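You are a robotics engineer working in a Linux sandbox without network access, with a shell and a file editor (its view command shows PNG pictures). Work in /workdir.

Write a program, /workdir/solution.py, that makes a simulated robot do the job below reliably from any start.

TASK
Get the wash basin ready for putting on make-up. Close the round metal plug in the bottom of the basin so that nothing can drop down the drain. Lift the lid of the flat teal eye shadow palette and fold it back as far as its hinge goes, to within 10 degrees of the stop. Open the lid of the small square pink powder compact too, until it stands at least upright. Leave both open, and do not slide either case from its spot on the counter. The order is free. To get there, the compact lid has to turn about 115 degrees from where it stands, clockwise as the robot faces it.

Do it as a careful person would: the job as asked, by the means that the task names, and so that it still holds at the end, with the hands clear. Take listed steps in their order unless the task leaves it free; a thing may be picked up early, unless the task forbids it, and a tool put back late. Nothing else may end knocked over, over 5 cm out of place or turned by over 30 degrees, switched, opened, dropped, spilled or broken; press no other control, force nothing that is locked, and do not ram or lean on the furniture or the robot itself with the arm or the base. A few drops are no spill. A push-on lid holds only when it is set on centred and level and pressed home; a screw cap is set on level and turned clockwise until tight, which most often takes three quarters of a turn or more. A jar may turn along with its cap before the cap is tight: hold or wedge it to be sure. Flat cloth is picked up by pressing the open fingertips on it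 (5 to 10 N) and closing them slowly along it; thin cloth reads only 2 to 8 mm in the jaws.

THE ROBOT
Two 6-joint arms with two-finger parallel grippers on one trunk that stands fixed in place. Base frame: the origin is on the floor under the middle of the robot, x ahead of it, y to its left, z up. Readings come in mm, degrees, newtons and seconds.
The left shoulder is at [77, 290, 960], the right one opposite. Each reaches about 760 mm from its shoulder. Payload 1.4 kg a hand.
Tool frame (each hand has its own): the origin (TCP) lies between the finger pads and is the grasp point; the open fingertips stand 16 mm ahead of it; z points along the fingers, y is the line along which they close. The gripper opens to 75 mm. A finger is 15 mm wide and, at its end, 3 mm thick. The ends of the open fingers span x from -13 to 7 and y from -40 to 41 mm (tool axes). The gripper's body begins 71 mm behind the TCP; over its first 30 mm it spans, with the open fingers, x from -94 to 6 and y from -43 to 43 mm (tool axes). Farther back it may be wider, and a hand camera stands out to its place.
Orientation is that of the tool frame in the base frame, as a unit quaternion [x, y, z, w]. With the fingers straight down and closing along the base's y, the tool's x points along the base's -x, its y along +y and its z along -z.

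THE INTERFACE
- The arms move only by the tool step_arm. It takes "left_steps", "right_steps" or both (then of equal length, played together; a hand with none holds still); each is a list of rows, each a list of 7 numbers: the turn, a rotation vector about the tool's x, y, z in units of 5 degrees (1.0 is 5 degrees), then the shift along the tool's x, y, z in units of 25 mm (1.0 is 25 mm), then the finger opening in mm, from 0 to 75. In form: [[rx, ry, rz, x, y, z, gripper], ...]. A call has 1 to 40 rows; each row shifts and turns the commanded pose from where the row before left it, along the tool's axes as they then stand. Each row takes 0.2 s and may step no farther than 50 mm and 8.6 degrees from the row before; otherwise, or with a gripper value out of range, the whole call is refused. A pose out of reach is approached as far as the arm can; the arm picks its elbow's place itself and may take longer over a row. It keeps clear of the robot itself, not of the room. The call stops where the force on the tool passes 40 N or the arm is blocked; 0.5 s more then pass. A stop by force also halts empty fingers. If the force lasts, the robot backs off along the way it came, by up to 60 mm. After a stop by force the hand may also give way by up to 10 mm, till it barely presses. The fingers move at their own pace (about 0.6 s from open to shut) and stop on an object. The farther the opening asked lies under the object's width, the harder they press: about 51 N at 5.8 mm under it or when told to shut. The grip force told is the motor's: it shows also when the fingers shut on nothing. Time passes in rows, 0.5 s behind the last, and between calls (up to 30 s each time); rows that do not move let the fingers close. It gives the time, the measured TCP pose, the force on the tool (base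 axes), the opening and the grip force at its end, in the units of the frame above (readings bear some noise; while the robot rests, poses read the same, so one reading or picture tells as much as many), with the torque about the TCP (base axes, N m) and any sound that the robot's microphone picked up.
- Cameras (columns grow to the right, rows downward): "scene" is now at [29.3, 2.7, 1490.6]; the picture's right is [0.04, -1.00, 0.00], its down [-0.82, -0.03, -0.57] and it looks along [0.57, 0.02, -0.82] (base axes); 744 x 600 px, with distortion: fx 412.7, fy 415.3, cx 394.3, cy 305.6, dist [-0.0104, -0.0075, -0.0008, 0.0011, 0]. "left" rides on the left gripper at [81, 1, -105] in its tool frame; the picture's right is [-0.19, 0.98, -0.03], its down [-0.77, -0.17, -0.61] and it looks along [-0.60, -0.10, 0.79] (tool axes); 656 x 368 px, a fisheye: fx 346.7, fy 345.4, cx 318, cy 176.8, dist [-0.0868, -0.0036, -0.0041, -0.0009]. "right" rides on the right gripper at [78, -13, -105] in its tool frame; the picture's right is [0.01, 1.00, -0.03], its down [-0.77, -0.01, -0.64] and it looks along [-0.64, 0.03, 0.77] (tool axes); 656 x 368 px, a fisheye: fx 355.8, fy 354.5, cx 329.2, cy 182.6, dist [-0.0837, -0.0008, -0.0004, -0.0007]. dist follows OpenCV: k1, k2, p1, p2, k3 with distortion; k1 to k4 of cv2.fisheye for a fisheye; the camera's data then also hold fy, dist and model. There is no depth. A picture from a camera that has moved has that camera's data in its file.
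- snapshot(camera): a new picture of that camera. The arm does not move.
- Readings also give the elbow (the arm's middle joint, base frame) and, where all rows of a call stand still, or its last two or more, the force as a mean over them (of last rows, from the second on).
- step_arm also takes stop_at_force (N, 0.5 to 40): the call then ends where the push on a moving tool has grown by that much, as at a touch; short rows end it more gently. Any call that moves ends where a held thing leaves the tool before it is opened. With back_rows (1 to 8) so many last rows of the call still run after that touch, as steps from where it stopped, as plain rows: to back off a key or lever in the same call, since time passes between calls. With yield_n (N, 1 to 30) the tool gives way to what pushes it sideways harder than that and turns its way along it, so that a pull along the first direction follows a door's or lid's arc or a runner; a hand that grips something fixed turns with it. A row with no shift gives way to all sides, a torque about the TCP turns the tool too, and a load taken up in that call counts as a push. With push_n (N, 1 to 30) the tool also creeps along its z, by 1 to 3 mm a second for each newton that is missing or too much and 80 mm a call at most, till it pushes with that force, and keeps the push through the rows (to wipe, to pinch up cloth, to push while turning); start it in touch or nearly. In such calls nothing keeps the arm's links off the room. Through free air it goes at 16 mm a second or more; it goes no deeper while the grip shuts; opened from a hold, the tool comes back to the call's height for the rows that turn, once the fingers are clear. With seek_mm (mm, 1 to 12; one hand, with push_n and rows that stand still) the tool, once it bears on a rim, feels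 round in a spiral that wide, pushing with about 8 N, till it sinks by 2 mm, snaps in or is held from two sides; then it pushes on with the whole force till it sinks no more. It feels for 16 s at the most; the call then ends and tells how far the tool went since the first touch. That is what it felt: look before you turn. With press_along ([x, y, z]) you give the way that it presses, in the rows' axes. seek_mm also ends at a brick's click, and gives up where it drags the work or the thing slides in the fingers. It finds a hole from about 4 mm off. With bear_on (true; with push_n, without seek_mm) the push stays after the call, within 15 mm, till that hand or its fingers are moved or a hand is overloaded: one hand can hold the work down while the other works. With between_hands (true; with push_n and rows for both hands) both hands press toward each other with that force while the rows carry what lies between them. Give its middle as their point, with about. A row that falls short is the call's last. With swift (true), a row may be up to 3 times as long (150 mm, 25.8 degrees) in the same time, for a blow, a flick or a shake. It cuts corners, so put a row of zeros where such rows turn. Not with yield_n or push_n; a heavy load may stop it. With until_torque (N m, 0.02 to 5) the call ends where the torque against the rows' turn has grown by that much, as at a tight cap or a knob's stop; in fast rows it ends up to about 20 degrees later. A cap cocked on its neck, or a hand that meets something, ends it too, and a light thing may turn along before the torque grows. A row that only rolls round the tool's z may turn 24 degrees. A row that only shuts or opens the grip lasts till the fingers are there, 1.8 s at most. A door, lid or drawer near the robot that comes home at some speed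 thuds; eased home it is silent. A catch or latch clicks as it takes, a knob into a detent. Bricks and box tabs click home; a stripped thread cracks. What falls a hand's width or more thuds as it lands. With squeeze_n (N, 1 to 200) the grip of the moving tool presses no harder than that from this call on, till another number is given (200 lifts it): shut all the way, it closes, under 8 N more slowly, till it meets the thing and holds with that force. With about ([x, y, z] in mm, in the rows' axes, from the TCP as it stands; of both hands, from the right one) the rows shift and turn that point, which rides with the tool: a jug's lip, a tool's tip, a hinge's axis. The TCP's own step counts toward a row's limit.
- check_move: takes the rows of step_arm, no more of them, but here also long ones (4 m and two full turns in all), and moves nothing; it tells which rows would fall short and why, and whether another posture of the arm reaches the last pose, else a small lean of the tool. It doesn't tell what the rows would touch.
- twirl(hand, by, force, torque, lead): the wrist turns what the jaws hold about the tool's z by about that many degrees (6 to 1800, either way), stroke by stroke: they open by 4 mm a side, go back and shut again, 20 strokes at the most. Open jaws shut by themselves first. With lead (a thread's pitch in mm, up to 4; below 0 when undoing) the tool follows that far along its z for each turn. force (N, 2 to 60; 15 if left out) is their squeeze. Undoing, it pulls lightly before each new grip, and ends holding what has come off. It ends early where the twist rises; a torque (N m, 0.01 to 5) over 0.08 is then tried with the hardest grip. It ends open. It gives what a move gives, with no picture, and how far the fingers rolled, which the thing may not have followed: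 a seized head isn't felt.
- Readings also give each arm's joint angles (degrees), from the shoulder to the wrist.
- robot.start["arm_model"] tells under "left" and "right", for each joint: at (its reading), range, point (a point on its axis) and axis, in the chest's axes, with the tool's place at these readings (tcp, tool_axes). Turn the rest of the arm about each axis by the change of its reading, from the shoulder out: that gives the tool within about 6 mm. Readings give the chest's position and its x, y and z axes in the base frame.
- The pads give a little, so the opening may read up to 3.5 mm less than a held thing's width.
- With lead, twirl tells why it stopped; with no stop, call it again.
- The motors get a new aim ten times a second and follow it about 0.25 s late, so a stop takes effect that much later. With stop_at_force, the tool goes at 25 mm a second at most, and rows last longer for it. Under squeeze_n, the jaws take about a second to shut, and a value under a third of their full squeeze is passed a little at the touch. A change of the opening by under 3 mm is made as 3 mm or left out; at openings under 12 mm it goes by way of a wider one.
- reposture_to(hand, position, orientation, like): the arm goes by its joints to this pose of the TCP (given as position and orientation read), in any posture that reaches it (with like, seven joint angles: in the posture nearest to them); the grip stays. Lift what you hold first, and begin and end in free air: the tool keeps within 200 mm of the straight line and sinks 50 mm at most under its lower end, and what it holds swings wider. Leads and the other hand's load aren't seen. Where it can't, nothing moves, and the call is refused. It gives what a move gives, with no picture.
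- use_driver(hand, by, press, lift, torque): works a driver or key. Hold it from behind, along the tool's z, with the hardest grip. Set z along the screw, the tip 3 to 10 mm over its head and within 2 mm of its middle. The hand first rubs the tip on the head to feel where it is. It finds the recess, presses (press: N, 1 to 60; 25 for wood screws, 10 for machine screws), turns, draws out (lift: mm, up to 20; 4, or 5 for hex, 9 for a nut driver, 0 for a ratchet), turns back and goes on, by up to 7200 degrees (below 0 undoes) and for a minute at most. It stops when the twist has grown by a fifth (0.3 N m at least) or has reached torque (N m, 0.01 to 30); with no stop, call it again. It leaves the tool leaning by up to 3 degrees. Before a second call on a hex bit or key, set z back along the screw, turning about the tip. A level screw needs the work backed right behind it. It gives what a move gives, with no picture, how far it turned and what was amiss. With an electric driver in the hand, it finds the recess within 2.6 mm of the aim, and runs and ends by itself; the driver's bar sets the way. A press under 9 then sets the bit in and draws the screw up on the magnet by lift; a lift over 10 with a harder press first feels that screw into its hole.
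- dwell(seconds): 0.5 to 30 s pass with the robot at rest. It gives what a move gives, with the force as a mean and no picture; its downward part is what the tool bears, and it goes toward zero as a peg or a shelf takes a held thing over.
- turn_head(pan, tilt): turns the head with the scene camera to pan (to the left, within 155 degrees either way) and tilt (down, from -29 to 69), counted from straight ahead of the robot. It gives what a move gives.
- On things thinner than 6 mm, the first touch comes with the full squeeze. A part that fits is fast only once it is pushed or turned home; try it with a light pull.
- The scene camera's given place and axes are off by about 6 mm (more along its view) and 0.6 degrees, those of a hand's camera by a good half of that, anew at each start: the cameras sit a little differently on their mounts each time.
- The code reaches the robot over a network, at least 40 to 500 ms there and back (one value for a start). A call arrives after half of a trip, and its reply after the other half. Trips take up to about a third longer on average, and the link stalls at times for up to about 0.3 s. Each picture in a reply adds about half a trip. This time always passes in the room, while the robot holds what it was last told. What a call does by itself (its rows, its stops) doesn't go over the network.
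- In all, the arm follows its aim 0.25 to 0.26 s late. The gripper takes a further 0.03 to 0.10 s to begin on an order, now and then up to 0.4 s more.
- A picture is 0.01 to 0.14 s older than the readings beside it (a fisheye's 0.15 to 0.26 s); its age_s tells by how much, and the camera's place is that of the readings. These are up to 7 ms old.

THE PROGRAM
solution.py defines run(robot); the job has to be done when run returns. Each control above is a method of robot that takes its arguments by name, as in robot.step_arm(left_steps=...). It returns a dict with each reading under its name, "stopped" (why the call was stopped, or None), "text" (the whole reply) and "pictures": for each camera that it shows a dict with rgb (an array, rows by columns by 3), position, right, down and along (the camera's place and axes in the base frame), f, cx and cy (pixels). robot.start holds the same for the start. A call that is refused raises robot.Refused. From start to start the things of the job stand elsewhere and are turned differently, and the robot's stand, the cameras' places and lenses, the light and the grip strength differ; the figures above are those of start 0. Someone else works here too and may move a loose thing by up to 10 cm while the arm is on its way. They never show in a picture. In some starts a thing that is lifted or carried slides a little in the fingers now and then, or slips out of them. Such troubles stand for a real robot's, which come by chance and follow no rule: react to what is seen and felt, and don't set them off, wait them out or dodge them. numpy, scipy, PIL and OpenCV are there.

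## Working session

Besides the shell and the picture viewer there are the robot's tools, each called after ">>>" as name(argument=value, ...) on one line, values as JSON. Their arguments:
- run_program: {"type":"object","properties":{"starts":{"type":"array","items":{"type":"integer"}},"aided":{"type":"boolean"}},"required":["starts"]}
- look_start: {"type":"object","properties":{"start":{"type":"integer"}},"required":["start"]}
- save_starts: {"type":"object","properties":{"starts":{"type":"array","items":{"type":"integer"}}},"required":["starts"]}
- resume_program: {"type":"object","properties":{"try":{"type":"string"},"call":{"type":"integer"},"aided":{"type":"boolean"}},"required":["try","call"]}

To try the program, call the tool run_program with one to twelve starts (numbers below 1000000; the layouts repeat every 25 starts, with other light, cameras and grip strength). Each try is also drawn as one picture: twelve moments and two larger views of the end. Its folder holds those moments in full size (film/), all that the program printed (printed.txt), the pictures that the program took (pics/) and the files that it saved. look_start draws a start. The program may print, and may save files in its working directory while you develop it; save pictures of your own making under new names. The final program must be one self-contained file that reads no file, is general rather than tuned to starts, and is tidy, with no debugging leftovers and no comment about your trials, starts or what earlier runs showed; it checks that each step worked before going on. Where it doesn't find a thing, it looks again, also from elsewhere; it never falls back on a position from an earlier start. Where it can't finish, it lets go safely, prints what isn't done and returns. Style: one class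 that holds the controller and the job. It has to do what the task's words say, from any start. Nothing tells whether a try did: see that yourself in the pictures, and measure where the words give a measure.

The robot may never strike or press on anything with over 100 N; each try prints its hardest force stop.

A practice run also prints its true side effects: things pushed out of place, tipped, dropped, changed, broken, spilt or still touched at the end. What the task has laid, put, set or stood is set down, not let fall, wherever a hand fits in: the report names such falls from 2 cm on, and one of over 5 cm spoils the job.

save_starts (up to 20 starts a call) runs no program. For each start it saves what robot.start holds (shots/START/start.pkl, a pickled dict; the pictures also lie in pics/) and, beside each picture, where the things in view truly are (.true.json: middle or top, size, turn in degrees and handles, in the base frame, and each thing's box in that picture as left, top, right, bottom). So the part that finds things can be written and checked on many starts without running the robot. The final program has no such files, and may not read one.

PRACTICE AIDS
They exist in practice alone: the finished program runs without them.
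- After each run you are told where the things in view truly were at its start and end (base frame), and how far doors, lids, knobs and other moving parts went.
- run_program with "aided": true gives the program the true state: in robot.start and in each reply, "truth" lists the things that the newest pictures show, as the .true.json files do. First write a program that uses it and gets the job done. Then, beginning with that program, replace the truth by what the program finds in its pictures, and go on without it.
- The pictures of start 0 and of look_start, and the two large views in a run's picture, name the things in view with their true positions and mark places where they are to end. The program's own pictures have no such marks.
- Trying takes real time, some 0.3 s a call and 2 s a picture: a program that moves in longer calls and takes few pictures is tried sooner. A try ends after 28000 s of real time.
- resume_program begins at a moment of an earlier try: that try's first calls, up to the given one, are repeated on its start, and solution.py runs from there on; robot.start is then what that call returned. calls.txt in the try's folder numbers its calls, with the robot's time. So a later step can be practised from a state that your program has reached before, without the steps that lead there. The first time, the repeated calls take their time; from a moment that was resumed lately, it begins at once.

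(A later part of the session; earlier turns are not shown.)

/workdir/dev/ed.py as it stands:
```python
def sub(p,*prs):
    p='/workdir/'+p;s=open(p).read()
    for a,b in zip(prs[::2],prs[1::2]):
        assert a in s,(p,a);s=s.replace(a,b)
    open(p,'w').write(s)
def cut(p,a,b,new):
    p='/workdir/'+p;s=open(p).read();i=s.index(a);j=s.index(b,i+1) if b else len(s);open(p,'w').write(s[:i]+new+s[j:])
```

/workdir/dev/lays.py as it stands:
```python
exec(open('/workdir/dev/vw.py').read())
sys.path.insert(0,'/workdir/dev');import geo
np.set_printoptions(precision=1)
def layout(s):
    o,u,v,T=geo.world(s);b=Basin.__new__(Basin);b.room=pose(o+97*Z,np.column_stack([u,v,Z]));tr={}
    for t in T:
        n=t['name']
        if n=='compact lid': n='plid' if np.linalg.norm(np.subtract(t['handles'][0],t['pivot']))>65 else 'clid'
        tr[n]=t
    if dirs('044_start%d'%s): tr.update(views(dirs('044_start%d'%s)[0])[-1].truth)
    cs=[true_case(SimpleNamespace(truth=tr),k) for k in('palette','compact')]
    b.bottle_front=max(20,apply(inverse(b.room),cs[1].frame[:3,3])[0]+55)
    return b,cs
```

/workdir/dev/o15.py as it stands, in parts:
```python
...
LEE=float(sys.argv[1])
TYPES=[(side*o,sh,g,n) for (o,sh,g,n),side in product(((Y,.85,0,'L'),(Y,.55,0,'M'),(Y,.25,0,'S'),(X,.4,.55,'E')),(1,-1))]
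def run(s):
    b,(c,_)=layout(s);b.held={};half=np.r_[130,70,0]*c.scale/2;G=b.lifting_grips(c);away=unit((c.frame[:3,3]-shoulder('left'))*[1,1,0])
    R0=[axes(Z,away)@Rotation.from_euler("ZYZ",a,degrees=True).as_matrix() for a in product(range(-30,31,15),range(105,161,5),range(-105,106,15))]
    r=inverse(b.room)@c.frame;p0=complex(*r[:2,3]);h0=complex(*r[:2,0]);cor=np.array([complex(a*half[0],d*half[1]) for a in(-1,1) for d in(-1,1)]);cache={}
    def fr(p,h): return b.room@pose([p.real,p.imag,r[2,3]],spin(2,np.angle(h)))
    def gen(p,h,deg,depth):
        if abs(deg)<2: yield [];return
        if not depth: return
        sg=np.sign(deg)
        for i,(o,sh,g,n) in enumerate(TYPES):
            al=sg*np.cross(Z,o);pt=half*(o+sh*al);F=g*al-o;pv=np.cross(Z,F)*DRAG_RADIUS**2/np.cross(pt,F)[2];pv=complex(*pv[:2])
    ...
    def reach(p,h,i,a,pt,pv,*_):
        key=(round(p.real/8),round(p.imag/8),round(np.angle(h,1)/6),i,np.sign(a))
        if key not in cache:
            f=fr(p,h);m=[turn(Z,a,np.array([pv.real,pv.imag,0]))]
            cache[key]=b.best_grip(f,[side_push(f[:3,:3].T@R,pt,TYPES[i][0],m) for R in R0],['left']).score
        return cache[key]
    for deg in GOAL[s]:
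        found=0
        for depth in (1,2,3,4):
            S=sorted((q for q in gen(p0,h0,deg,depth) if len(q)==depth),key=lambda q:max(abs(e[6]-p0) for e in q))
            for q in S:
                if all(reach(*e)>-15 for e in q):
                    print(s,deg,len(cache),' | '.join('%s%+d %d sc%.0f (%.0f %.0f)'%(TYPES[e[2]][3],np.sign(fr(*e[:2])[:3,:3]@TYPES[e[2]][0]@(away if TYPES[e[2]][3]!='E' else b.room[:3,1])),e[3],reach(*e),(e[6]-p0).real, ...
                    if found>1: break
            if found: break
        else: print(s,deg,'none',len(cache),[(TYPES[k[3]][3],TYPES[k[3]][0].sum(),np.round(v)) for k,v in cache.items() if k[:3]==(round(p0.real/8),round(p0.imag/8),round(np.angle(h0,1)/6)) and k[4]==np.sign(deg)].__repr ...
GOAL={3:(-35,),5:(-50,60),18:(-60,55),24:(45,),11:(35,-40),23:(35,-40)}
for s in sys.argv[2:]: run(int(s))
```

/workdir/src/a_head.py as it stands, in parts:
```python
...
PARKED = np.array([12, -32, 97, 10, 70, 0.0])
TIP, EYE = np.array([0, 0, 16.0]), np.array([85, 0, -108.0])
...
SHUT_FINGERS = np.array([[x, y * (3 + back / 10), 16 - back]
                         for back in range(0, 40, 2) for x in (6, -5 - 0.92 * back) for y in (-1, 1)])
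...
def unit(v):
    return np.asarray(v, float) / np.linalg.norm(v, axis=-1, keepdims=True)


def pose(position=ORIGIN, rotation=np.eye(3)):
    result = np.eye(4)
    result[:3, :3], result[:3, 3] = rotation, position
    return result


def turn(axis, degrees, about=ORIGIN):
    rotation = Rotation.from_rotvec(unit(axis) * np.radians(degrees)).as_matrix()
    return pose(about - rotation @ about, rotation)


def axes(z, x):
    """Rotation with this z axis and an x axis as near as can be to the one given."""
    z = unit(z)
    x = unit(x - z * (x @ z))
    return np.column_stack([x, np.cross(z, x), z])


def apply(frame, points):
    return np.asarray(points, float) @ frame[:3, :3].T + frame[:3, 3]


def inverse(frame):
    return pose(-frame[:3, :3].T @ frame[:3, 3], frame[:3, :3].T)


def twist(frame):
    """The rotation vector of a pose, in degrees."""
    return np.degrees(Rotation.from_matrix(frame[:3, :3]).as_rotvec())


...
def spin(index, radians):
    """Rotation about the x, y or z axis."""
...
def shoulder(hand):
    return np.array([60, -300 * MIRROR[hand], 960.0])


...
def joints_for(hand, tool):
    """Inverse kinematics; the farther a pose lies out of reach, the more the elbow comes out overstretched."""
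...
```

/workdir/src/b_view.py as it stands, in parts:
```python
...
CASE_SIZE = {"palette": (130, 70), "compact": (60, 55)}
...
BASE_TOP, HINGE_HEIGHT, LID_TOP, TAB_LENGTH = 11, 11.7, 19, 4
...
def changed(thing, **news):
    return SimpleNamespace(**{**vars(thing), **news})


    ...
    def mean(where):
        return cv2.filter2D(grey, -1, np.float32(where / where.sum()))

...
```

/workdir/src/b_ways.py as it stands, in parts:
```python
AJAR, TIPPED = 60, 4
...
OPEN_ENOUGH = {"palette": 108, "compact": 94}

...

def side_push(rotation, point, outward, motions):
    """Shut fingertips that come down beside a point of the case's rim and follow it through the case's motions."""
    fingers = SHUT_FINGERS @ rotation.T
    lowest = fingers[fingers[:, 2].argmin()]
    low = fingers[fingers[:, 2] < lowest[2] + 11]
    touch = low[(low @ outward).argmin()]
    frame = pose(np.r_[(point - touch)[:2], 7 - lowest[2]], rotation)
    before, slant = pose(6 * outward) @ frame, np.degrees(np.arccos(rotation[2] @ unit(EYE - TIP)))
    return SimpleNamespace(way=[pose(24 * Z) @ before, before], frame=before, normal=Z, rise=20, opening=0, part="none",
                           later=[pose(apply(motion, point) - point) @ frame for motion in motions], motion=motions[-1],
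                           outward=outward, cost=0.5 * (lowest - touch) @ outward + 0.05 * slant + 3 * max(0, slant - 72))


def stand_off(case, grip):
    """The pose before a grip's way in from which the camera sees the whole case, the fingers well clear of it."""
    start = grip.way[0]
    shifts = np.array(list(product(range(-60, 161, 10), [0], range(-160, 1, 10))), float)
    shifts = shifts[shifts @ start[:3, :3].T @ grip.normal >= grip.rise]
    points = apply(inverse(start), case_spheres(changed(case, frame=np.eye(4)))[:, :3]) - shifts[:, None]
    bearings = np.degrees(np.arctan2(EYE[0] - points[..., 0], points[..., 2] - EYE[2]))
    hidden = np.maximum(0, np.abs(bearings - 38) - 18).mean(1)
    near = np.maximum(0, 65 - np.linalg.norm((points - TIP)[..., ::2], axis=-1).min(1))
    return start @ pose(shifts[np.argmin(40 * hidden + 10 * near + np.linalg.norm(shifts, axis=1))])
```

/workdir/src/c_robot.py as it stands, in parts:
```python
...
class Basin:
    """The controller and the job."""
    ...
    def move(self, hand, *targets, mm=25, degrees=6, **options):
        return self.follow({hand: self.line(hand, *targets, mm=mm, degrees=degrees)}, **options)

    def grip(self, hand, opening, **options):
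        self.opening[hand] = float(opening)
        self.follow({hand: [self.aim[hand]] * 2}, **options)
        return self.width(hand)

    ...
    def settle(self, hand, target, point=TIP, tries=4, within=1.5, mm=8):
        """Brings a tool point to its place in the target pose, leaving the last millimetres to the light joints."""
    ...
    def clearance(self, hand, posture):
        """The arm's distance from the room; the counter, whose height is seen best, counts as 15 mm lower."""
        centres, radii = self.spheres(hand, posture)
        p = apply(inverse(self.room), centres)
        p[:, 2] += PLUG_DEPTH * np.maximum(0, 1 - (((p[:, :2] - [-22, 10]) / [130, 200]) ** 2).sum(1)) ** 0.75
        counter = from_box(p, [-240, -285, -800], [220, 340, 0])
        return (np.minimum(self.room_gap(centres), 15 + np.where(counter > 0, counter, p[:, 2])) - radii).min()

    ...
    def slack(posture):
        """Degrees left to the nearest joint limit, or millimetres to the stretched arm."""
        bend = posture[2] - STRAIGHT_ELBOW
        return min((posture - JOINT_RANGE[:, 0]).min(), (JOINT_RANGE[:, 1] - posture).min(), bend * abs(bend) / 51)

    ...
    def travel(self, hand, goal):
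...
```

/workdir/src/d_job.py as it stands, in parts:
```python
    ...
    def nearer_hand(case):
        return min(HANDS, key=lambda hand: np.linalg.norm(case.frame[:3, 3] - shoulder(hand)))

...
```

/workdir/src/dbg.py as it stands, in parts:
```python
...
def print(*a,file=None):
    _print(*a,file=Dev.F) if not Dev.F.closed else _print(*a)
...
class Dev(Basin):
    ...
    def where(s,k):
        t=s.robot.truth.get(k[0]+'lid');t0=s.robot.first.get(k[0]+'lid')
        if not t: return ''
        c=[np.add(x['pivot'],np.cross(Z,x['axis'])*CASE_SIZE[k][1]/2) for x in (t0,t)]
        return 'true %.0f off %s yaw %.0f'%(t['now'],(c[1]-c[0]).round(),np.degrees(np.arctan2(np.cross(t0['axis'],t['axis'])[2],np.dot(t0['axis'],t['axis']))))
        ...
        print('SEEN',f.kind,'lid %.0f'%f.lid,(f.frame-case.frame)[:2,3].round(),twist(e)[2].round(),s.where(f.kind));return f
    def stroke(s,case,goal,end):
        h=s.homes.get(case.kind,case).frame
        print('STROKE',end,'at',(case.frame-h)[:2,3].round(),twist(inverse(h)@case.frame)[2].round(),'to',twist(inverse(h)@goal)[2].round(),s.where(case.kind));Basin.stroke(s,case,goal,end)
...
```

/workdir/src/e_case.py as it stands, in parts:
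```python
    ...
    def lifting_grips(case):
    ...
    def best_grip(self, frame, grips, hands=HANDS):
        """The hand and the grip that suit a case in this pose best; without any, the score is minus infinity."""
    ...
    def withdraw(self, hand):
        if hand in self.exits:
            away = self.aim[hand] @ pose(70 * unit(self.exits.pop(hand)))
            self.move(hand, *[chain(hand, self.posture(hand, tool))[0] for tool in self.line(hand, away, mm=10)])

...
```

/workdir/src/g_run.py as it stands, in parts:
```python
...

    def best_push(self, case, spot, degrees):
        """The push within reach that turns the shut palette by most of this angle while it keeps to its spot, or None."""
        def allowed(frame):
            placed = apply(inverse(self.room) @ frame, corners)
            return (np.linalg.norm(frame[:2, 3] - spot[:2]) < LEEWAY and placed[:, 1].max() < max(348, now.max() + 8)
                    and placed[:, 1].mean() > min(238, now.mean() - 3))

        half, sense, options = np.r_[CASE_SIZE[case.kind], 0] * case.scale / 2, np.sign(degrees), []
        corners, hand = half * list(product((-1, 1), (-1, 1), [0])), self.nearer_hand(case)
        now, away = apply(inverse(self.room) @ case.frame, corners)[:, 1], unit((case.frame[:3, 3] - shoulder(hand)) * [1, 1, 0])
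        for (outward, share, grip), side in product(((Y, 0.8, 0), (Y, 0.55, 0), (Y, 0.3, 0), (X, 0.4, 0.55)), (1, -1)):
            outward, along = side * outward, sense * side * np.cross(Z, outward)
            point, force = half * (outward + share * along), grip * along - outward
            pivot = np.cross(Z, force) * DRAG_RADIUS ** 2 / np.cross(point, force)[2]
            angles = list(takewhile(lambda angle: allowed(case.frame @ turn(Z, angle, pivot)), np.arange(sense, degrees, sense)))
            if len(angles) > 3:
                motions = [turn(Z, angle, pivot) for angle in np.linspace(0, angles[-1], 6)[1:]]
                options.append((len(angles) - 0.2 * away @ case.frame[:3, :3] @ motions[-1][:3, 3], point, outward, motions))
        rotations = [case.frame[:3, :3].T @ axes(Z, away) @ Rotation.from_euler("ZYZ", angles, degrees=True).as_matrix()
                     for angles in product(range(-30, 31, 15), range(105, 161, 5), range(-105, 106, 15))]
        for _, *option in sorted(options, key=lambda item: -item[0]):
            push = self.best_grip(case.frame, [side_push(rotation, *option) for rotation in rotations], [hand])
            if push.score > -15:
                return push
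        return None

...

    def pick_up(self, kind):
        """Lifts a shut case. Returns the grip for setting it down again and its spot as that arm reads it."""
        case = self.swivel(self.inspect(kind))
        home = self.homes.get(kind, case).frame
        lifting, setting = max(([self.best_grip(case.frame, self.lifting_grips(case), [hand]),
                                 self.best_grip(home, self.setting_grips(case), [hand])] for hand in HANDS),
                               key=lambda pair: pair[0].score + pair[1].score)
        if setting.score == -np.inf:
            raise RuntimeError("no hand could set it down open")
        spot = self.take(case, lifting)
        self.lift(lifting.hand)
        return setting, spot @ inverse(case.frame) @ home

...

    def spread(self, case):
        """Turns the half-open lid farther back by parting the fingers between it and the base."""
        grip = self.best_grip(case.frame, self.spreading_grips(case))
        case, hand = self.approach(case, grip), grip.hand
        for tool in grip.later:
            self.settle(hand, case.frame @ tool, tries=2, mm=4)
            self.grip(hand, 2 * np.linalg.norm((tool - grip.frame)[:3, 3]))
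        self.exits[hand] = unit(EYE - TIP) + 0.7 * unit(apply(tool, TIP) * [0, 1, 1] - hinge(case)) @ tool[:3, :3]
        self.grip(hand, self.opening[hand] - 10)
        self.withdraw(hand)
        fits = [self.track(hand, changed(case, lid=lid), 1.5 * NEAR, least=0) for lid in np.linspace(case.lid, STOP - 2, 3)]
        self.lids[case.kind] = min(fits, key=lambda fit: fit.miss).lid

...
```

```bash
cd /workdir && dev/tr 073 all
```

```text
== runs/073_start18 72 106.8 s snapshot
3 l sup 0.95 k1.066 L0 [-70.3  54.5  65.9] y [ -3  41 -40] 74.9 -0.0
5 l sup 0.97 k1.066 L0 [ 86.1 104.8 103.5] y [  6 -38  42] 74.9 -0.0
DRAG 7 (60, 0, 90) 11.871247648290307 [-9.8  1.9 -0.   0.9  4.9  8.7  1.6  8.5 -5. ]
9 l sup 0.89 k1.066 L0 [-75.3 -82.1  81.1] y [ 2 25 51] 74.9 -0.0
12 l sup 0.63 k1.066 L0 [-53.1 -44.1  74.9] y [ 5 28 50] 0.0 -0.0
15 l sup 0.73 k1.066 L0 [  7.5 -24.9  45. ] y [ 6 28 50] 0.0 -0.0
19 l sup 0.60 k1.066 L0 [45.6  0.8 26.2] y [ 6 29 49] 0.0 -0.0
23 l sup 0.73 k1.066 L0 [46.1 -5.  35.6] y [ 5 29 49] 0.0 -0.0
26 l sup 0.65 k1.066 L0 [50.7 -0.5 24.2] y [ 5 26 51] 0.0 -0.0
   read [47.4 -1.3 22.3] [ 0.1  3.9  1.8  8.7 -1.4  1.3] [5.8, -2.2, 6.5] true -0 off [0. 0. 1.] yaw 0
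28 l sup 0.66 k1.066 L0 [49.9 -4.7 24. ] y [ 5 25 51] 0.0 -0.0
   read [47.6 -5.2 19.5] [ 0.5  3.1  2.8 11.5 -1.2  1.7] [8.5, -3.1, 5.7] true -0 off [0. 0. 0.] yaw 0
30 l sup 0.73 k1.066 L0 [ 47.5 -11.6  24.9] y [ 5 25 51] 0.0 -0.0
   read [ 46.8 -11.5  19.6] [ 0.6  2.9  3.2 11.2 -1.   1.8] [8.4, -1.9, 5.9] true -0 off [0. 0. 0.] yaw 0
33 l sup 1.00 k1.066 L0 [ 30.5 -40.4 109.7] y [ 5 25 51] 0.0 -0.0
END true -0 off [0. 1. 0.] yaw 0
DRAG 3 (65, 0, 0) -86.89635318425617 [-0.3 -3.5 -9.4 -9.9  1.5 -0.3  1.5  9.3 -3.5]
35 l sup 0.88 k1.066 L0 [ 42.4 -81.3  73.6] y [57 -4  1] 74.9 -0.0
37 l sup 0.65 k1.066 L0 [ 36.9 -72.8  58.6] y [57 -8  3] 6.8 -0.0
39 l sup 0.47 k1.066 L0 [ 44.3 -31.9  44.7] y [57 -9  2] 6.8 -0.0
41 l sup 0.92 k1.066 L0 [ 43.8 -15.6  37.5] y [ 56 -12   2] 6.8 -0.0
45 l sup 0.61 k1.066 L0 [46.  -0.6 42.2] y [57 -8  2] 6.8 -0.0
48 l sup 0.90 k1.066 L0 [44.8 -5.3 18.2] y [56 -9  3] 6.8 -0.0
   read [47.3 -2.5 22.6] [ 0.1  1.4  1.3  3.2 -0.1 -0. ] [-2.1, 0.2, 2.5] true -0 off [0. 0. 1.] yaw 0
50 l sup 0.91 k1.066 L0 [44.8 -9.7 18.4] y [56 -9  3] 6.8 -0.0
   read [47.2 -7.5 21.7] [ 0.2  1.1  1.3  5.2 -0.   0.1] [13.3, -3.2, 0.6] true -0 off [0. 0. 1.] yaw 0
52 l sup 0.90 k1.066 L0 [ 44.7 -15.6  21. ] y [57 -9  3] 6.8 -0.0
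   read [ 46.9 -14.5  21.6] [0.3 1.2 1.  5.5 0.1 0.1] [13.6, -3.7, -0.6] true -0 off [0. 1. 0.] yaw 0
55 l sup 0.96 k1.066 L0 [ 40.2 -67.4  91.7] y [ 56 -10   1] 6.8 -0.0
END true -0 off [0. 1. 0.] yaw 0
```

```bash
cd /workdir && sed -i "s/(X,.4,.55,'E')/(X,.55,.85,'E')/; s/S=sorted((q for q in gen(p0,h0,deg,depth) if len(q)==depth)/S=sorted((q for q in gen(p0,h0,deg,depth) if len(q)==depth and (fr(*q[-1][6:])-c.frame)[:3,3]@away<8)/; s/(Y,.85,0,'L'),(Y,.55,0,'M'),(Y,.25,0,'S')/(Y,.8,0,'L'),(Y,.6,0.3,'M'),(Y,.3,0.3,'S')/; s/5:(-50,60),18:(-60,55),24:(45,)/5:(-55,60),18:(-65,55),24:(45,-80)/" dev/o15.py; for s in 5 18 24; do timeout 550 python dev/o15.py 32 $s & done; wait
```

```text
5 -55 243 E-1 -16 sc13 (-19 8) | L+1 -9 sc-2 (-32 5) | M-1 -20 sc2 (-2 14) | L+1 -10 sc-3 (-16 17) lift -7
5 -55 244 E-1 -16 sc13 (-19 8) | L+1 -9 sc-2 (-32 5) | M-1 -20 sc2 (-2 14) | M+1 -10 sc-7 (-17 13) lift -5
24 45 none 262 [('E', (-1.0), (7.0)), ('E', (1.0), (-inf)), ('L', (-1.0), (16.0)), ('L', (1.0), (-inf)), ('M', (1.0), (-inf)), ('M', (-1.0), (3.0)), ('S', (1.0), (-inf)), ('S', (-1.0), (20.0))]
24 -80 none 368 [('E', (-1.0), (-122.0)), ('M', (1.0), (-inf)), ('S', (1.0), (-inf)), ('E', (1.0), (-12.0)), ('L', (1.0), (-inf)), ('L', (-1.0), (9.0)), ('M', (-1.0), (12.0)), ('S', (-1.0), (12.0))]
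5 60 none 344 [('E', (1.0), (-20.0)), ('E', (-1.0), (-28.0)), ('L', (-1.0), (-inf)), ('M', (-1.0), (-inf)), ('L', (1.0), (19.0)), ('S', (-1.0), (-inf)), ('S', (1.0), (13.0)), ('M', (1.0), (12.0))]
18 -65 none 232 [('E', (-1.0), (-inf)), ('E', (1.0), (9.0)), ('M', (1.0), (-inf)), ('L', (1.0), (-inf)), ('L', (-1.0), (-8.0)), ('M', (-1.0), (11.0)), ('S', (1.0), (-inf)), ('S', (-1.0), (20.0))]
18 55 none 555 [('L', (1.0), (-inf)), ('E', (-1.0), (2.0)), ('E', (1.0), (-inf)), ('L', (-1.0), (7.0)), ('M', (1.0), (-inf)), ('S', (1.0), (-inf)), ('M', (-1.0), (20.0)), ('S', (-1.0), (20.0))]
```

```bash
cd /workdir && for d in $(grep -l "sa\*(30\*k-6)" runs/*/solution.py); do echo $d; cut -c1-200 $(dirname $d)/printed.txt | grep -v '^ *$' | tail -12; done; grep -l "0\.38\|mu" dev/*.py | head; cat runs/073_start18/printed.txt | head -5
```

```text
runs/042_start8/solution.py
calib [-2.2 -0.1 -1.7] [-0.1 -0.1  0.2] [-0.  -0.3  0.   0.3]
10 placed [25.4 23.4 26.8] want [24.5 22.  28. ] rot [-0.1 -0.   0.2]
17 placed [23.2 18.  13.8] want [24.5 22.   8. ] rot [10.9  8.  -0.4]
18  t 26.3 p [ 400.1 -168.   834.3] err [ 6.7 -0.1 27.5] [-0.3 -2.2  0.5] F [-3.8, -1.9, 15.7] g 38.5 None
19  t 27.2 p [ 400.2 -168.   834.3] err [ 6.8 -0.1 27.5] [-0.3 -2.2  0.5] F [-3.7, -1.8, 15.6] g 38.1 None
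[22.9 23.6 15. ]
      centre [433.0, -174.0, 824.0] now -0.0 | 
21  t 28.5 p [ 399.  -167.7  821.4] err [ 5.6  0.2 14.6] [-0.2 -1.9  0.5] F [-1.3, -2.7, 9.2] g 0.0 None
22  t 29.4 p [ 399.  -167.7  821.4] err [ 5.6  0.2 14.6] [-0.2 -1.9  0.5] F [-1.8, -0.4, 9.9] g 0.0 None
[30.7 57.  -1.1]
      centre [467.0, -166.0, 820.0] now -0.0 | 
dev/j4.py
dev/j9.py
dev/sol_067.py
                                                                                                                                                                                                                                                                                                                                                                                                                                                                                                                                                                                                                                                                                                                                                                                                                                                                                                                                                                                                                                                                                                                                                                                                                                                                                                                                                                                                                                                                                                                                                                                                                                                                                                                                                                                                                                                                                                                                                                                                                                                                                                         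                                                                                                                                                                                                                                                                                                                                                                                                                                                                                                                                                                                                                                                                                                                                                                                                                                                                                                                                                                                                               
```

```bash
cd /workdir && cat > /tmp/e.py <<'E'
exec(open('/workdir/dev/ed.py').read())
cut('src/b_ways.py','def side_push','def stand_off','''def side_push(rotation, depth, point, outward, motions):
    """Shut fingertips that come down beside a point of the lid's rim and follow it through the case's motions."""
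    fingers = SHUT_FINGERS @ rotation.T
    lowest = fingers[fingers[:, 2].argmin()]
    low = fingers[fingers[:, 2] < lowest[2] + depth - 1]
    touch = low[(low @ outward).argmin()]
    frame = pose(point - [*touch[:2], lowest[2] + depth], rotation)
    before, slant = pose((2 + depth / 3) * outward) @ frame, np.degrees(np.arccos(rotation[2] @ unit(EYE - TIP)))
    return SimpleNamespace(way=[pose((depth + 12) * Z) @ before, before], frame=before, normal=Z, rise=20, opening=0, part="none",
                           later=[pose(apply(motion, point) - point) @ frame for motion in motions], motion=motions[-1], outward=outward,
                           cost=0.3 * (lowest - touch) @ outward + 12 - depth + 0.05 * slant + 3 * max(0, slant - 72))


''')
E
python /tmp/e.py; cat > dev/o13.py <<'E'
exec(open('/workdir/dev/lays.py').read())
def best(b,c,f,x,side):
    out=(-999,)
    yaw=np.arctan2(*(f[:3,3]-shoulder('left'))[1::-1])
    for lean,az,roll in product(range(40,81,4),(-30,-20,-10,0,10,20,30),range(-120,121,15)):
        R=spin(2,yaw+np.radians(az))@spin(1,np.radians(180-lean))@spin(2,np.radians(roll))
        p=side_push(f[:3,:3].T@R,5,np.array([x,35*side,19])*c.scale,side*Y,[pose()])
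        q=joints_for('left',f@p.frame);s=b.slack(q)
        if s>-15:
            g=b.clearance('left',q);out=max(out,(min(s,25)-2*max(0,14-s)-max(0,35-g)-5*max(0,19-g)-p.cost,lean,az,roll,s,g,p.cost))
    return '%4.0f'%out[0]+('(%d %d %d s%.0f g%.0f c%.0f)'%out[1:] if out[1:] else '')
for s,A in ((5,(1,20,-1,-20)),(18,(-1,-20,1,20)),(24,(1,20,-1))):
    b,(c,_)=layout(s);b.held={}
    for a in A:
        f=c.frame@turn(Z,a);o='';n=-np.sign(f[:2,1]@(f[:2,3]-shoulder('left')[:2]))
        for side,x in ((-n,58),(-n,40),(-n,20)):
            x=-side*np.sign(a)*x
            p=apply(f,[x,35*side,19]);o+=' | %.0f '%np.hypot(*(p-shoulder('left'))[:2])+best(b,c,f,x,side)
        print(s,a,o,flush=True)
E
python dev/o13.py
```

```text
5 1  | 735 -102(64 30 -90 s11 g7 c16) | 734  -73(64 30 -75 s14 g12 c27) | 734  -54(60 30 -75 s7 g17 c17)
5 20  | 715  -73(60 20 90 s13 g10 c13) | 720  -43(60 10 75 s10 g17 c17) | 726  -30(60 30 -75 s16 g17 c17)
5 -1  | 737  -20(64 -20 75 s16 g27 c28) | 735  -18(60 10 -90 s12 g22 c13) | 735  -44(60 10 -75 s10 g17 c17)
5 -20  | 716   13(60 -10 90 s28 g47 c12) | 721    9(64 0 90 s23 g34 c13) | 727  -11(60 20 -90 s15 g24 c15)
18 -1  | 763  -96(60 10 -90 s-14 g21 c12) | 759 -100(64 20 -90 s-13 g19 c14) | 755  -93(60 20 -90 s-13 g22 c13)
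18 -20  | 745  -38(64 -20 75 s6 g34 c28) | 747  -56(60 -20 75 s-2 g31 c17) | 749  -72(60 -10 75 s-7 g29 c17)
18 1  | 742 -113(60 10 75 s-13 g17 c17) | 745  -93(60 30 -75 s-3 g15 c17) | 748  -84(60 20 -75 s-3 g17 c17)
18 20  | 721  -38(60 10 75 s12 g17 c17) | 729  -41(60 30 -75 s14 g15 c17) | 738  -57(56 30 -90 s2 g18 c12)
24 1  | 724  -90(60 30 -90 s13 g7 c13) | 731  -71(60 30 -90 s11 g11 c13) | 738  -67(60 30 -75 s5 g16 c17)
24 20  | 702  -38(60 20 75 s15 g16 c17) | 713  -34(60 10 75 s28 g15 c17) | 726  -36(60 30 -75 s17 g16 c17)
24 -1  | 771 -127(64 20 -90 s-12 g14 c13) | 763 -126(60 -10 75 s-13 g15 c17) | 755 -104(56 20 -90 s-11 g16 c12)
```

```bash
cd /workdir && python - <<'E'
exec(open('/workdir/dev/ed.py').read())
sub('dev/o15.py',"[side_push(f[:3,:3].T@R,pt,TYPES[i][0],m) for R in R0]","[side_push(f[:3,:3].T@R,d,pt+19*Z,TYPES[i][0],m) for R in R0 for d in (6,)]",
"range(105,161,5),range(-105,106,15)","range(110,136,5),(-90,-75,-60,-45,-15,15,45,60,75,90)","reach(*e)>-15","reach(*e)>-35","(Y,.6,0.3,'M'),(Y,.3,0.3,'S')","(Y,.5,0.3,'M')","5:(-55,60),18:(-65,55),24:(45,-80)","5:(-52,),18:(-62,55),24:(42,55,)","@away<8","@away<12")
E
for L in 32 42; do (for s in 5 18 24; do timeout 280 python dev/o15.py $L $s | sed "s/^/$L: /" ; done) & done; wait
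```

```text
32: 5 -52 21 E-1 -16 sc14 (-19 8) | L-1 -26 sc-30 (17 12) | L+1 -10 sc10 (3 15) lift 5
32: 5 -52 22 E-1 -16 sc14 (-19 8) | L-1 -26 sc-30 (17 12) | M+1 -10 sc-14 (-1 10) lift 5
42: 5 -52 20 E-1 -16 sc14 (-19 8) | L-1 -27 sc-34 (19 12) | M+1 -9 sc-15 (3 10) lift 5
42: 5 -52 22 E-1 -11 sc14 (-13 5) | L-1 -19 sc-29 (13 12) | L+1 -21 sc-12 (-17 15) lift 4
42: 18 -62 73 E-1 -33 sc9 (-38 15) | M-1 -18 sc-0 (-9 25) | L+1 -11 sc12 (-24 29) lift 9
42: 18 -62 74 E-1 -33 sc9 (-38 15) | M-1 -18 sc-0 (-9 25) | M+1 -11 sc-15 (-28 24) lift 11
42: 18 55 161 E+1 17 sc5 (5 -21) | L-1 28 sc2 (14 16) | L+1 5 sc-33 (15 9) | M+1 5 sc-31 (13 1) lift -17
42: 18 55 175 E+1 17 sc5 (5 -21) | L-1 19 sc2 (13 4) | E+1 9 sc14 (21 -4) | L+1 10 sc-5 (22 -18) lift -13
32: 18 -62 153 E-1 -18 sc9 (-22 5) | L+1 -7 sc-17 (-31 2) | L-1 -27 sc-20 (6 6) | L+1 -10 sc12 (-8 9) lift 3
32: 18 -62 154 E-1 -18 sc9 (-22 5) | L+1 -7 sc-17 (-31 2) | L-1 -27 sc-20 (6 6) | M+1 -10 sc4 (-12 4) lift 6
32: 18 55 166 E+1 17 sc5 (5 -21) | L-1 27 sc2 (14 15) | L+1 11 sc-35 (15 -0) lift -18
42: 24 42 26 E+1 15 sc11 (8 -19) | L-1 13 sc-24 (12 -0) | L+1 14 sc-11 (12 -21) lift -8
42: 24 42 29 E+1 15 sc11 (8 -19) | M+1 4 sc-22 (3 -25) | L-1 23 sc-24 (6 9) lift -19
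42: 24 55 40 E+1 21 sc11 (12 -26) | L-1 25 sc-3 (13 11) | M+1 9 sc-31 (13 -6) lift -3
42: 24 55 51 E+1 15 sc11 (8 -19) | L-1 18 sc-24 (13 7) | L+1 22 sc-10 (18 -25) lift 1
32: 24 42 48 E+1 15 sc11 (8 -19) | L-1 13 sc-24 (12 -0) | L+1 14 sc-11 (12 -21) lift -8
32: 24 42 53 E+1 15 sc11 (8 -19) | M+1 4 sc-22 (3 -25) | L-1 23 sc-24 (6 9) lift -19
32: 24 55 66 E+1 21 sc11 (12 -26) | L-1 25 sc-3 (13 11) | M+1 9 sc-31 (13 -6) lift -3
32: 24 55 73 E+1 21 sc11 (12 -26) | L-1 17 sc-3 (15 -1) | L+1 16 sc-3 (19 -24) lift 0
```

```bash
cd /workdir && cat > /tmp/e.py <<'E'
exec(open('/workdir/dev/ed.py').read())
cut('src/g_run.py','    def best_push','    def pick_up','''    def pushing_grips(self, case, spot, degrees):
        """Pushes on the shut palette's sides that turn it toward this angle while it keeps to its spot."""
        def allowed(frame):
            shift, left = frame[:3, 3] - spot, apply(inverse(self.room) @ frame, corners)[:, 1]
            return (np.linalg.norm(shift[:2]) < leeway and shift @ away < max(18, (case.frame[:3, 3] - spot) @ away + 3)
                    and left.max() < max(350, now.max() + 8) and left.mean() > min(238, now.mean() - 3))

        half, sense, grips = np.r_[CASE_SIZE[case.kind], 0] * case.scale / 2, np.sign(degrees), []
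        corners, leeway = half * list(product((-1, 1), (-1, 1), [0])), max(LEEWAY, np.linalg.norm(case.frame[:2, 3] - spot[:2]))
        now = apply(inverse(self.room) @ case.frame, corners)[:, 1]
        away = unit((case.frame[:3, 3] - shoulder(self.nearer_hand(case))) * [1, 1, 0])
        angles = list(product(range(-30, 31, 15), range(110, 161, 5), range(-90, 91, 15)))
        rotations = case.frame[:3, :3].T @ axes(Z, away) @ Rotation.from_euler("ZYZ", angles, degrees=True).as_matrix()
        for (outward, share, rub), side in product(((Y, 0.8, 0), (Y, 0.55, 0.3), (Y, 0.3, 0.3), (X, 0.55, 0.85)), (1, -1)):
            outward, along = side * outward, sense * side * np.cross(Z, outward)
            point, force = half * (outward + share * along) + LID_TOP * case.scale * Z, rub * along - outward
            pivot = np.cross(Z, force) * DRAG_RADIUS ** 2 / np.cross(point, force)[2]
            gain = len(list(takewhile(lambda angle: allowed(case.frame @ turn(Z, angle, pivot)), np.arange(sense, degrees, sense))))
            if gain > 3:
                motions = [turn(Z, angle, pivot) for angle in np.linspace(0, sense * gain, 6)[1:]]
                worth = 1.5 * gain - 0.5 * away @ case.frame[:3, :3] @ motions[-1][:3, 3]
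                pushes = [side_push(rotation, depth, point, outward, motions) for rotation in rotations for depth in (6, 11)]
                grips += [changed(push, cost=push.cost - worth) for push in pushes]
        return grips

    def swivel(self, case):
        """Turns the palette on its spot if the jaws can't get across it as it lies. Returns it as it then lies."""
        def score(frame):
            return self.best_grip(frame, grips, [hand]).score

        grips, hand = self.lifting_grips(case), self.nearer_hand(case)
        if case.kind == "compact" or score(case.frame) > -22:
            return case
        spot = pose(self.homes.get(case.kind, case).frame[:3, 3], case.frame[:3, :3])
        goal = max(range(-90, 91, 10), key=lambda angle: score(spot @ turn(Z, angle)) - 0.5 * abs(angle))
        for _ in range(8):
            rest = max(10, abs(goal) - np.sign(goal) * twist(inverse(spot) @ case.frame)[2])
            push = self.best_grip(case.frame, self.pushing_grips(case, spot[:3, 3], np.sign(goal) * rest), [hand])
            frame = self.approach(case, push).frame
            for tool in push.later:
                self.settle(hand, frame @ tool, tries=2, within=3, mm=4)
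            self.move(hand, pose(30 * Z) @ self.aim[hand], mm=8)
            self.withdraw(hand)
            self.travel(hand, PARKED)
            found = self.spot(case.kind)
            case = changed(found, frame=found.frame @ turn(Z, 180 * (found.frame[:3, 1] @ case.frame[:3, 1] < 0)))
            if score(case.frame) > -6:
                break
        return case

''')
cut('src/dbg.py','    def stroke','    def spread','''    def pushing_grips(s,case,spot,deg):
        h=s.homes.get(case.kind,case).frame
        print('AT',(case.frame-h)[:2,3].round(),twist(inverse(h)@case.frame)[2].round(),'rest',round(deg),s.where(case.kind));return Basin.pushing_grips(s,case,spot,deg)
    def approach(s,case,grip,*a):
        if hasattr(grip,'motion'):
            h=s.homes.get(case.kind,case).frame;f=case.frame@grip.motion
            print('PUSH',apply(grip.frame,TIP),'score %.0f'%grip.score,'to',(f-h)[:2,3].round(),twist(inverse(h)@f)[2].round())
        return Basin.approach(s,case,grip,*a)
''')
E
python /tmp/e.py; cat > dev/o14.py <<'E'
exec(open('/workdir/dev/lays.py').read())
import time
for s in map(int,sys.argv[1:]):
    b,(c,_)=layout(s);b.held={};b.homes={'palette':c};b.aim={'left':pose()};t=time.time();cur=[c]
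    def approach(case,p):
        if p.score==-np.inf: raise RuntimeError
        f=case.frame@p.motion;cur[0]=changed(case,frame=f);r=inverse(b.room)@f;q=joints_for('left',case.frame@p.frame);q2=joints_for('left',case.frame@p.later[-1])
        print(s,apply(p.frame,TIP),'s%.0f g%.0f'%(min(b.slack(q),b.slack(q2)),min(b.clearance('left',q),b.clearance('left',q2))),'->',r[:2,3],(f-c.frame)[:2,3],twist(inverse(c.frame)@f)[2].round(),round(max(-99,b.best_grip(f,b.lifting_grips(c)).score)),'%.0fs'%(time.time()-t));return case
    b.approach=approach;b.settle=b.move=b.withdraw=b.travel=lambda *a,**k:0;b.spot=lambda k:cur[0]
    try: b.swivel(c)
    except RuntimeError: print(s,'stuck')
E
python dev/o14.py 3 5 11 > /tmp/a & python dev/o14.py 18 23 24; wait; cat /tmp/a
```

```text
18 [89.9 -1.8 11.6] s23 g30 -> [ -3. 266.] [-13.  26.] -23.0 -99 7s
18 [-25.6 -47.   13.3] s32 g30 -> [  9.2 274.7] [ 1.8 22.9] -29.0 -99 9s
18 [ 80.5 -20.2  11.1] s35 g47 -> [  4.1 278.5] [ 1.  29.3] -34.0 -99 13s
18 [-23.7 -46.7  17.7] s25 g22 -> [ 24.8 287.2] [21.6 20. ] -43.0 -99 15s
18 [40.7 50.5 18.1] s12 g11 -> [ 10.6 283.7] [ 9.4 28. ] -52.0 -99 17s
18 [-21.7 -49.1  12.7] s17 g17 -> [ 25.6 285.4] [20.8 18.2] -58.0 -39 20s
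18 [52.8 54.6 16.6] s24 g45 -> [ 20.2 286.9] [18.2 23.1] -62.0 -5 23s
23 [-81.9 -20.2  11.9] s35 g35 -> [-78.5 271.6] [ 5.6 29.1] 24.0 -99 7s
23 [79.7 19.7 19.3] s49 g20 -> [-68.8 242.2] [12.9 -0.9] 49.0 15 12s
24 [-73.2 -17.8  16.8] s34 g33 -> [-17.2 238.7] [ -6.8 -25. ] 19.0 -99 7s
24 [ 38.4 -44.9  10.4] s24 g38 -> [ -6.4 260.8] [ 15.5 -14.7] 33.0 -59 9s
24 [-74.6 -15.   10.4] s28 g35 -> [ -0.1 255.5] [ 17.1 -22.7] 39.0 -39 12s
24 [-32.3  50.2  16.2] s11 g20 -> [ -1.4 248.6] [ 11.7 -27.2] 43.0 -24 15s
24 [ 51.  -46.4  11.7] s3 g24 -> [ -3.1 257.4] [ 15.9 -19.3] 49.0 -20 17s
24 [-47.5  48.3  16. ] s24 g23 -> [ -1.  250.2] [ 13.  -26.2] 54.0 -14 20s
24 [ 34.9 -45.9  10.4] s3 g24 -> [ -1.5 257.3] [ 17.1 -20.5] 58.0 -18 22s
24 [-28.6  48.7  16.2] s25 g21 -> [ -0.5 250.3] [ 13.5 -26.5] 62.0 -9 25s
3 [-55.2 -55.7  12.1] s28 g36 -> [-98.7 272.5] [-28.9   0.7] -20.0 -21 8s
3 [19.8 35.4 18.7] s54 g14 -> [-54.2 272.2] [15.5 -1.8] -37.0 -2 13s
5 [-77.   21.3  17.7] s37 g35 -> [-84.1 277.1] [-10.4  26.7] -22.0 -99 7s
5 [23.3 45.5 17.1] s25 g22 -> [-55.8 289.4] [18.8 16.4] -34.0 -99 10s
5 [-78.7  18.4  11.3] s36 g36 -> [-59.9 294.5] [19.3 22.9] -39.0 -99 12s
5 [-40.7 -46.4  17.1] s15 g22 -> [-66.5 293.3] [13.6 26.5] -43.0 -12 14s
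5 [38.5 47.9 13.5] s38 g11 -> [-58.1 294.2] [20.3 21.5] -48.0 -4 17s
11 [ 75.6 -12.    8.5] s28 g56 -> [-56.1 273.1] [-28.6  -5.4] -21.0 -35 8s
11 [-38.8 -42.8   8.8] s44 g39 -> [-51.8 280.9] [-24.7   2.6] -26.0 -25 11s
11 [37.4 50.3  8.8] s46 g37 -> [-56.8 273.5] [-29.3  -5. ] -31.0 2 14s
```

```bash
cd /workdir && cat > /tmp/e.py <<'E'
exec(open('/workdir/dev/ed.py').read())
cut('src/g_run.py','    def pushing_grips','    def swivel','''    def pushing_grips(self, case, spot, degrees):
        """Pushes on the shut palette's sides that turn it toward this angle and swing its middle back across its spot."""
        def allowed(middle, leeway):
            return np.linalg.norm((middle - spot)[:2]) < max(leeway, np.linalg.norm(offset)) and middle @ left > brink

        half, sense, grips = np.r_[CASE_SIZE[case.kind], 0] * case.scale / 2, np.sign(degrees), []
        offset, left = (case.frame[:3, 3] - spot) * [1, 1, 0], self.room[:3, 1]
        brink = min(self.room[:3, 3] @ left + 238, case.frame[:3, 3] @ left - 5)
        away = unit((case.frame[:3, 3] - shoulder(self.nearer_hand(case))) * [1, 1, 0])
        angles = list(product(range(-30, 31, 15), range(110, 161, 5), range(-90, 91, 15)))
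        rotations = case.frame[:3, :3].T @ axes(Z, away) @ Rotation.from_euler("ZYZ", angles, degrees=True).as_matrix()
        for (outward, share, rub, leeway, cost), side in product(PUSHES, (1, -1)):
            outward, along = side * outward, sense * side * np.cross(Z, outward)
            point, force = half * (outward + share * along) + LID_TOP * case.scale * Z, rub * along - outward
            pivot = np.cross(Z, force) * DRAG_RADIUS ** 2 / np.cross(point, force)[2]
            motions = list(takewhile(lambda motion: allowed(apply(case.frame, motion[:3, 3]), leeway),
                                     (turn(Z, angle, pivot) for angle in np.arange(sense, degrees, sense))))
            if len(motions) > 4 and (away @ case.frame[:3, :3] @ force > 0) == (offset @ away < -5):
                pushes = [side_push(rotation, depth, point, outward, motions[::-5][::-1]) for rotation in rotations for depth in (6, 11)]
                grips += [changed(push, cost=push.cost + cost) for push in pushes]
        return grips

''')
sub('src/b_ways.py',"LEEWAY = 30  # how far the palette's middle may swing out while it is turned\nDRAG_RADIUS = 66  # where the counter's friction acts on it\n","""DRAG_RADIUS = 66  # how far from the palette's middle the counter's friction acts
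# Pushes that turn the palette: the side, how far along it, the friction used, how far the middle may swing out, the cost.
PUSHES = ((Y, 0.8, 0, 25, 0), (Y, 0.55, 0.3, 25, 20), (Y, 0.3, 0.3, 20, 45), (X, 0.55, 0.85, 22, 40))
""")
E
python /tmp/e.py;python dev/o14.py 3 5 11 > /tmp/a & python dev/o14.py 18 23 24; wait; cat /tmp/a
```

```text
18 [89.9 -1.8 11.6] s24 g30 -> [  3.8 262.8] [-10.6  18.7] -17.0 -99 6s
18 [-42.4 -47.1  12.7] s23 g17 -> [ 30.5 281.1] [21.  11.7] -37.0 -99 8s
18 [56.1 56.7 18.1] s4 g20 -> [ 15.3 280.5] [10.2 22.4] -48.0 -99 11s
18 stuck
23 [ 37.3 -52.3  18.7] s58 g28 -> [-103.6  237.2] [-22.  -3.] 14.0 -31 7s
23 [-59.7  48.7  11.2] s36 g35 -> [-79.3 266.2] [ 4.3 23.8] 42.0 -15 10s
23 [ 12.6 -50.7  19.3] s55 g15 -> [-93.  248.8] [-10.7   7.6] 51.0 12 14s
24 [-73.2 -17.8  16.8] s34 g33 -> [-19.4 242.2] [ -6.3 -20.9] 16.0 -99 6s
24 stuck
3 [-55.2 -55.7  12.1] s28 g36 -> [-94.4 271.9] [-24.6  -0. ] -17.0 -96 7s
3 [15.  34.7 18. ] s59 g12 -> [-47.3 273.7] [22.5 -0.6] -35.0 -15 12s
3 [-48.9 -53.8  12.2] s31 g37 -> [-58.8 279.8] [11.3  6.1] -44.0 11 14s
5 [-78.7  18.7  12.3] s29 g49 -> [-77.6 272.7] [-8.6 19. ] -16.0 -99 6s
5 [21.7 45.4 12.7] s33 g27 -> [-57.7 284.7] [14.2 14.3] -25.0 -99 9s
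5 [-57.3 -59.7  16. ] s16 g23 -> [-73.3 283.5] [ 1.9 24. ] -36.0 -99 11s
5 stuck
11 [52.9 46.4 16.2] s27 g34 -> [-39.4 256. ] [-11.1 -21.6] -16.0 -15 7s
11 [-51.6 -43.3  11.6] s58 g25 -> [ -3.3 283.2] [23.6  7.3] -46.0 4 10s
```

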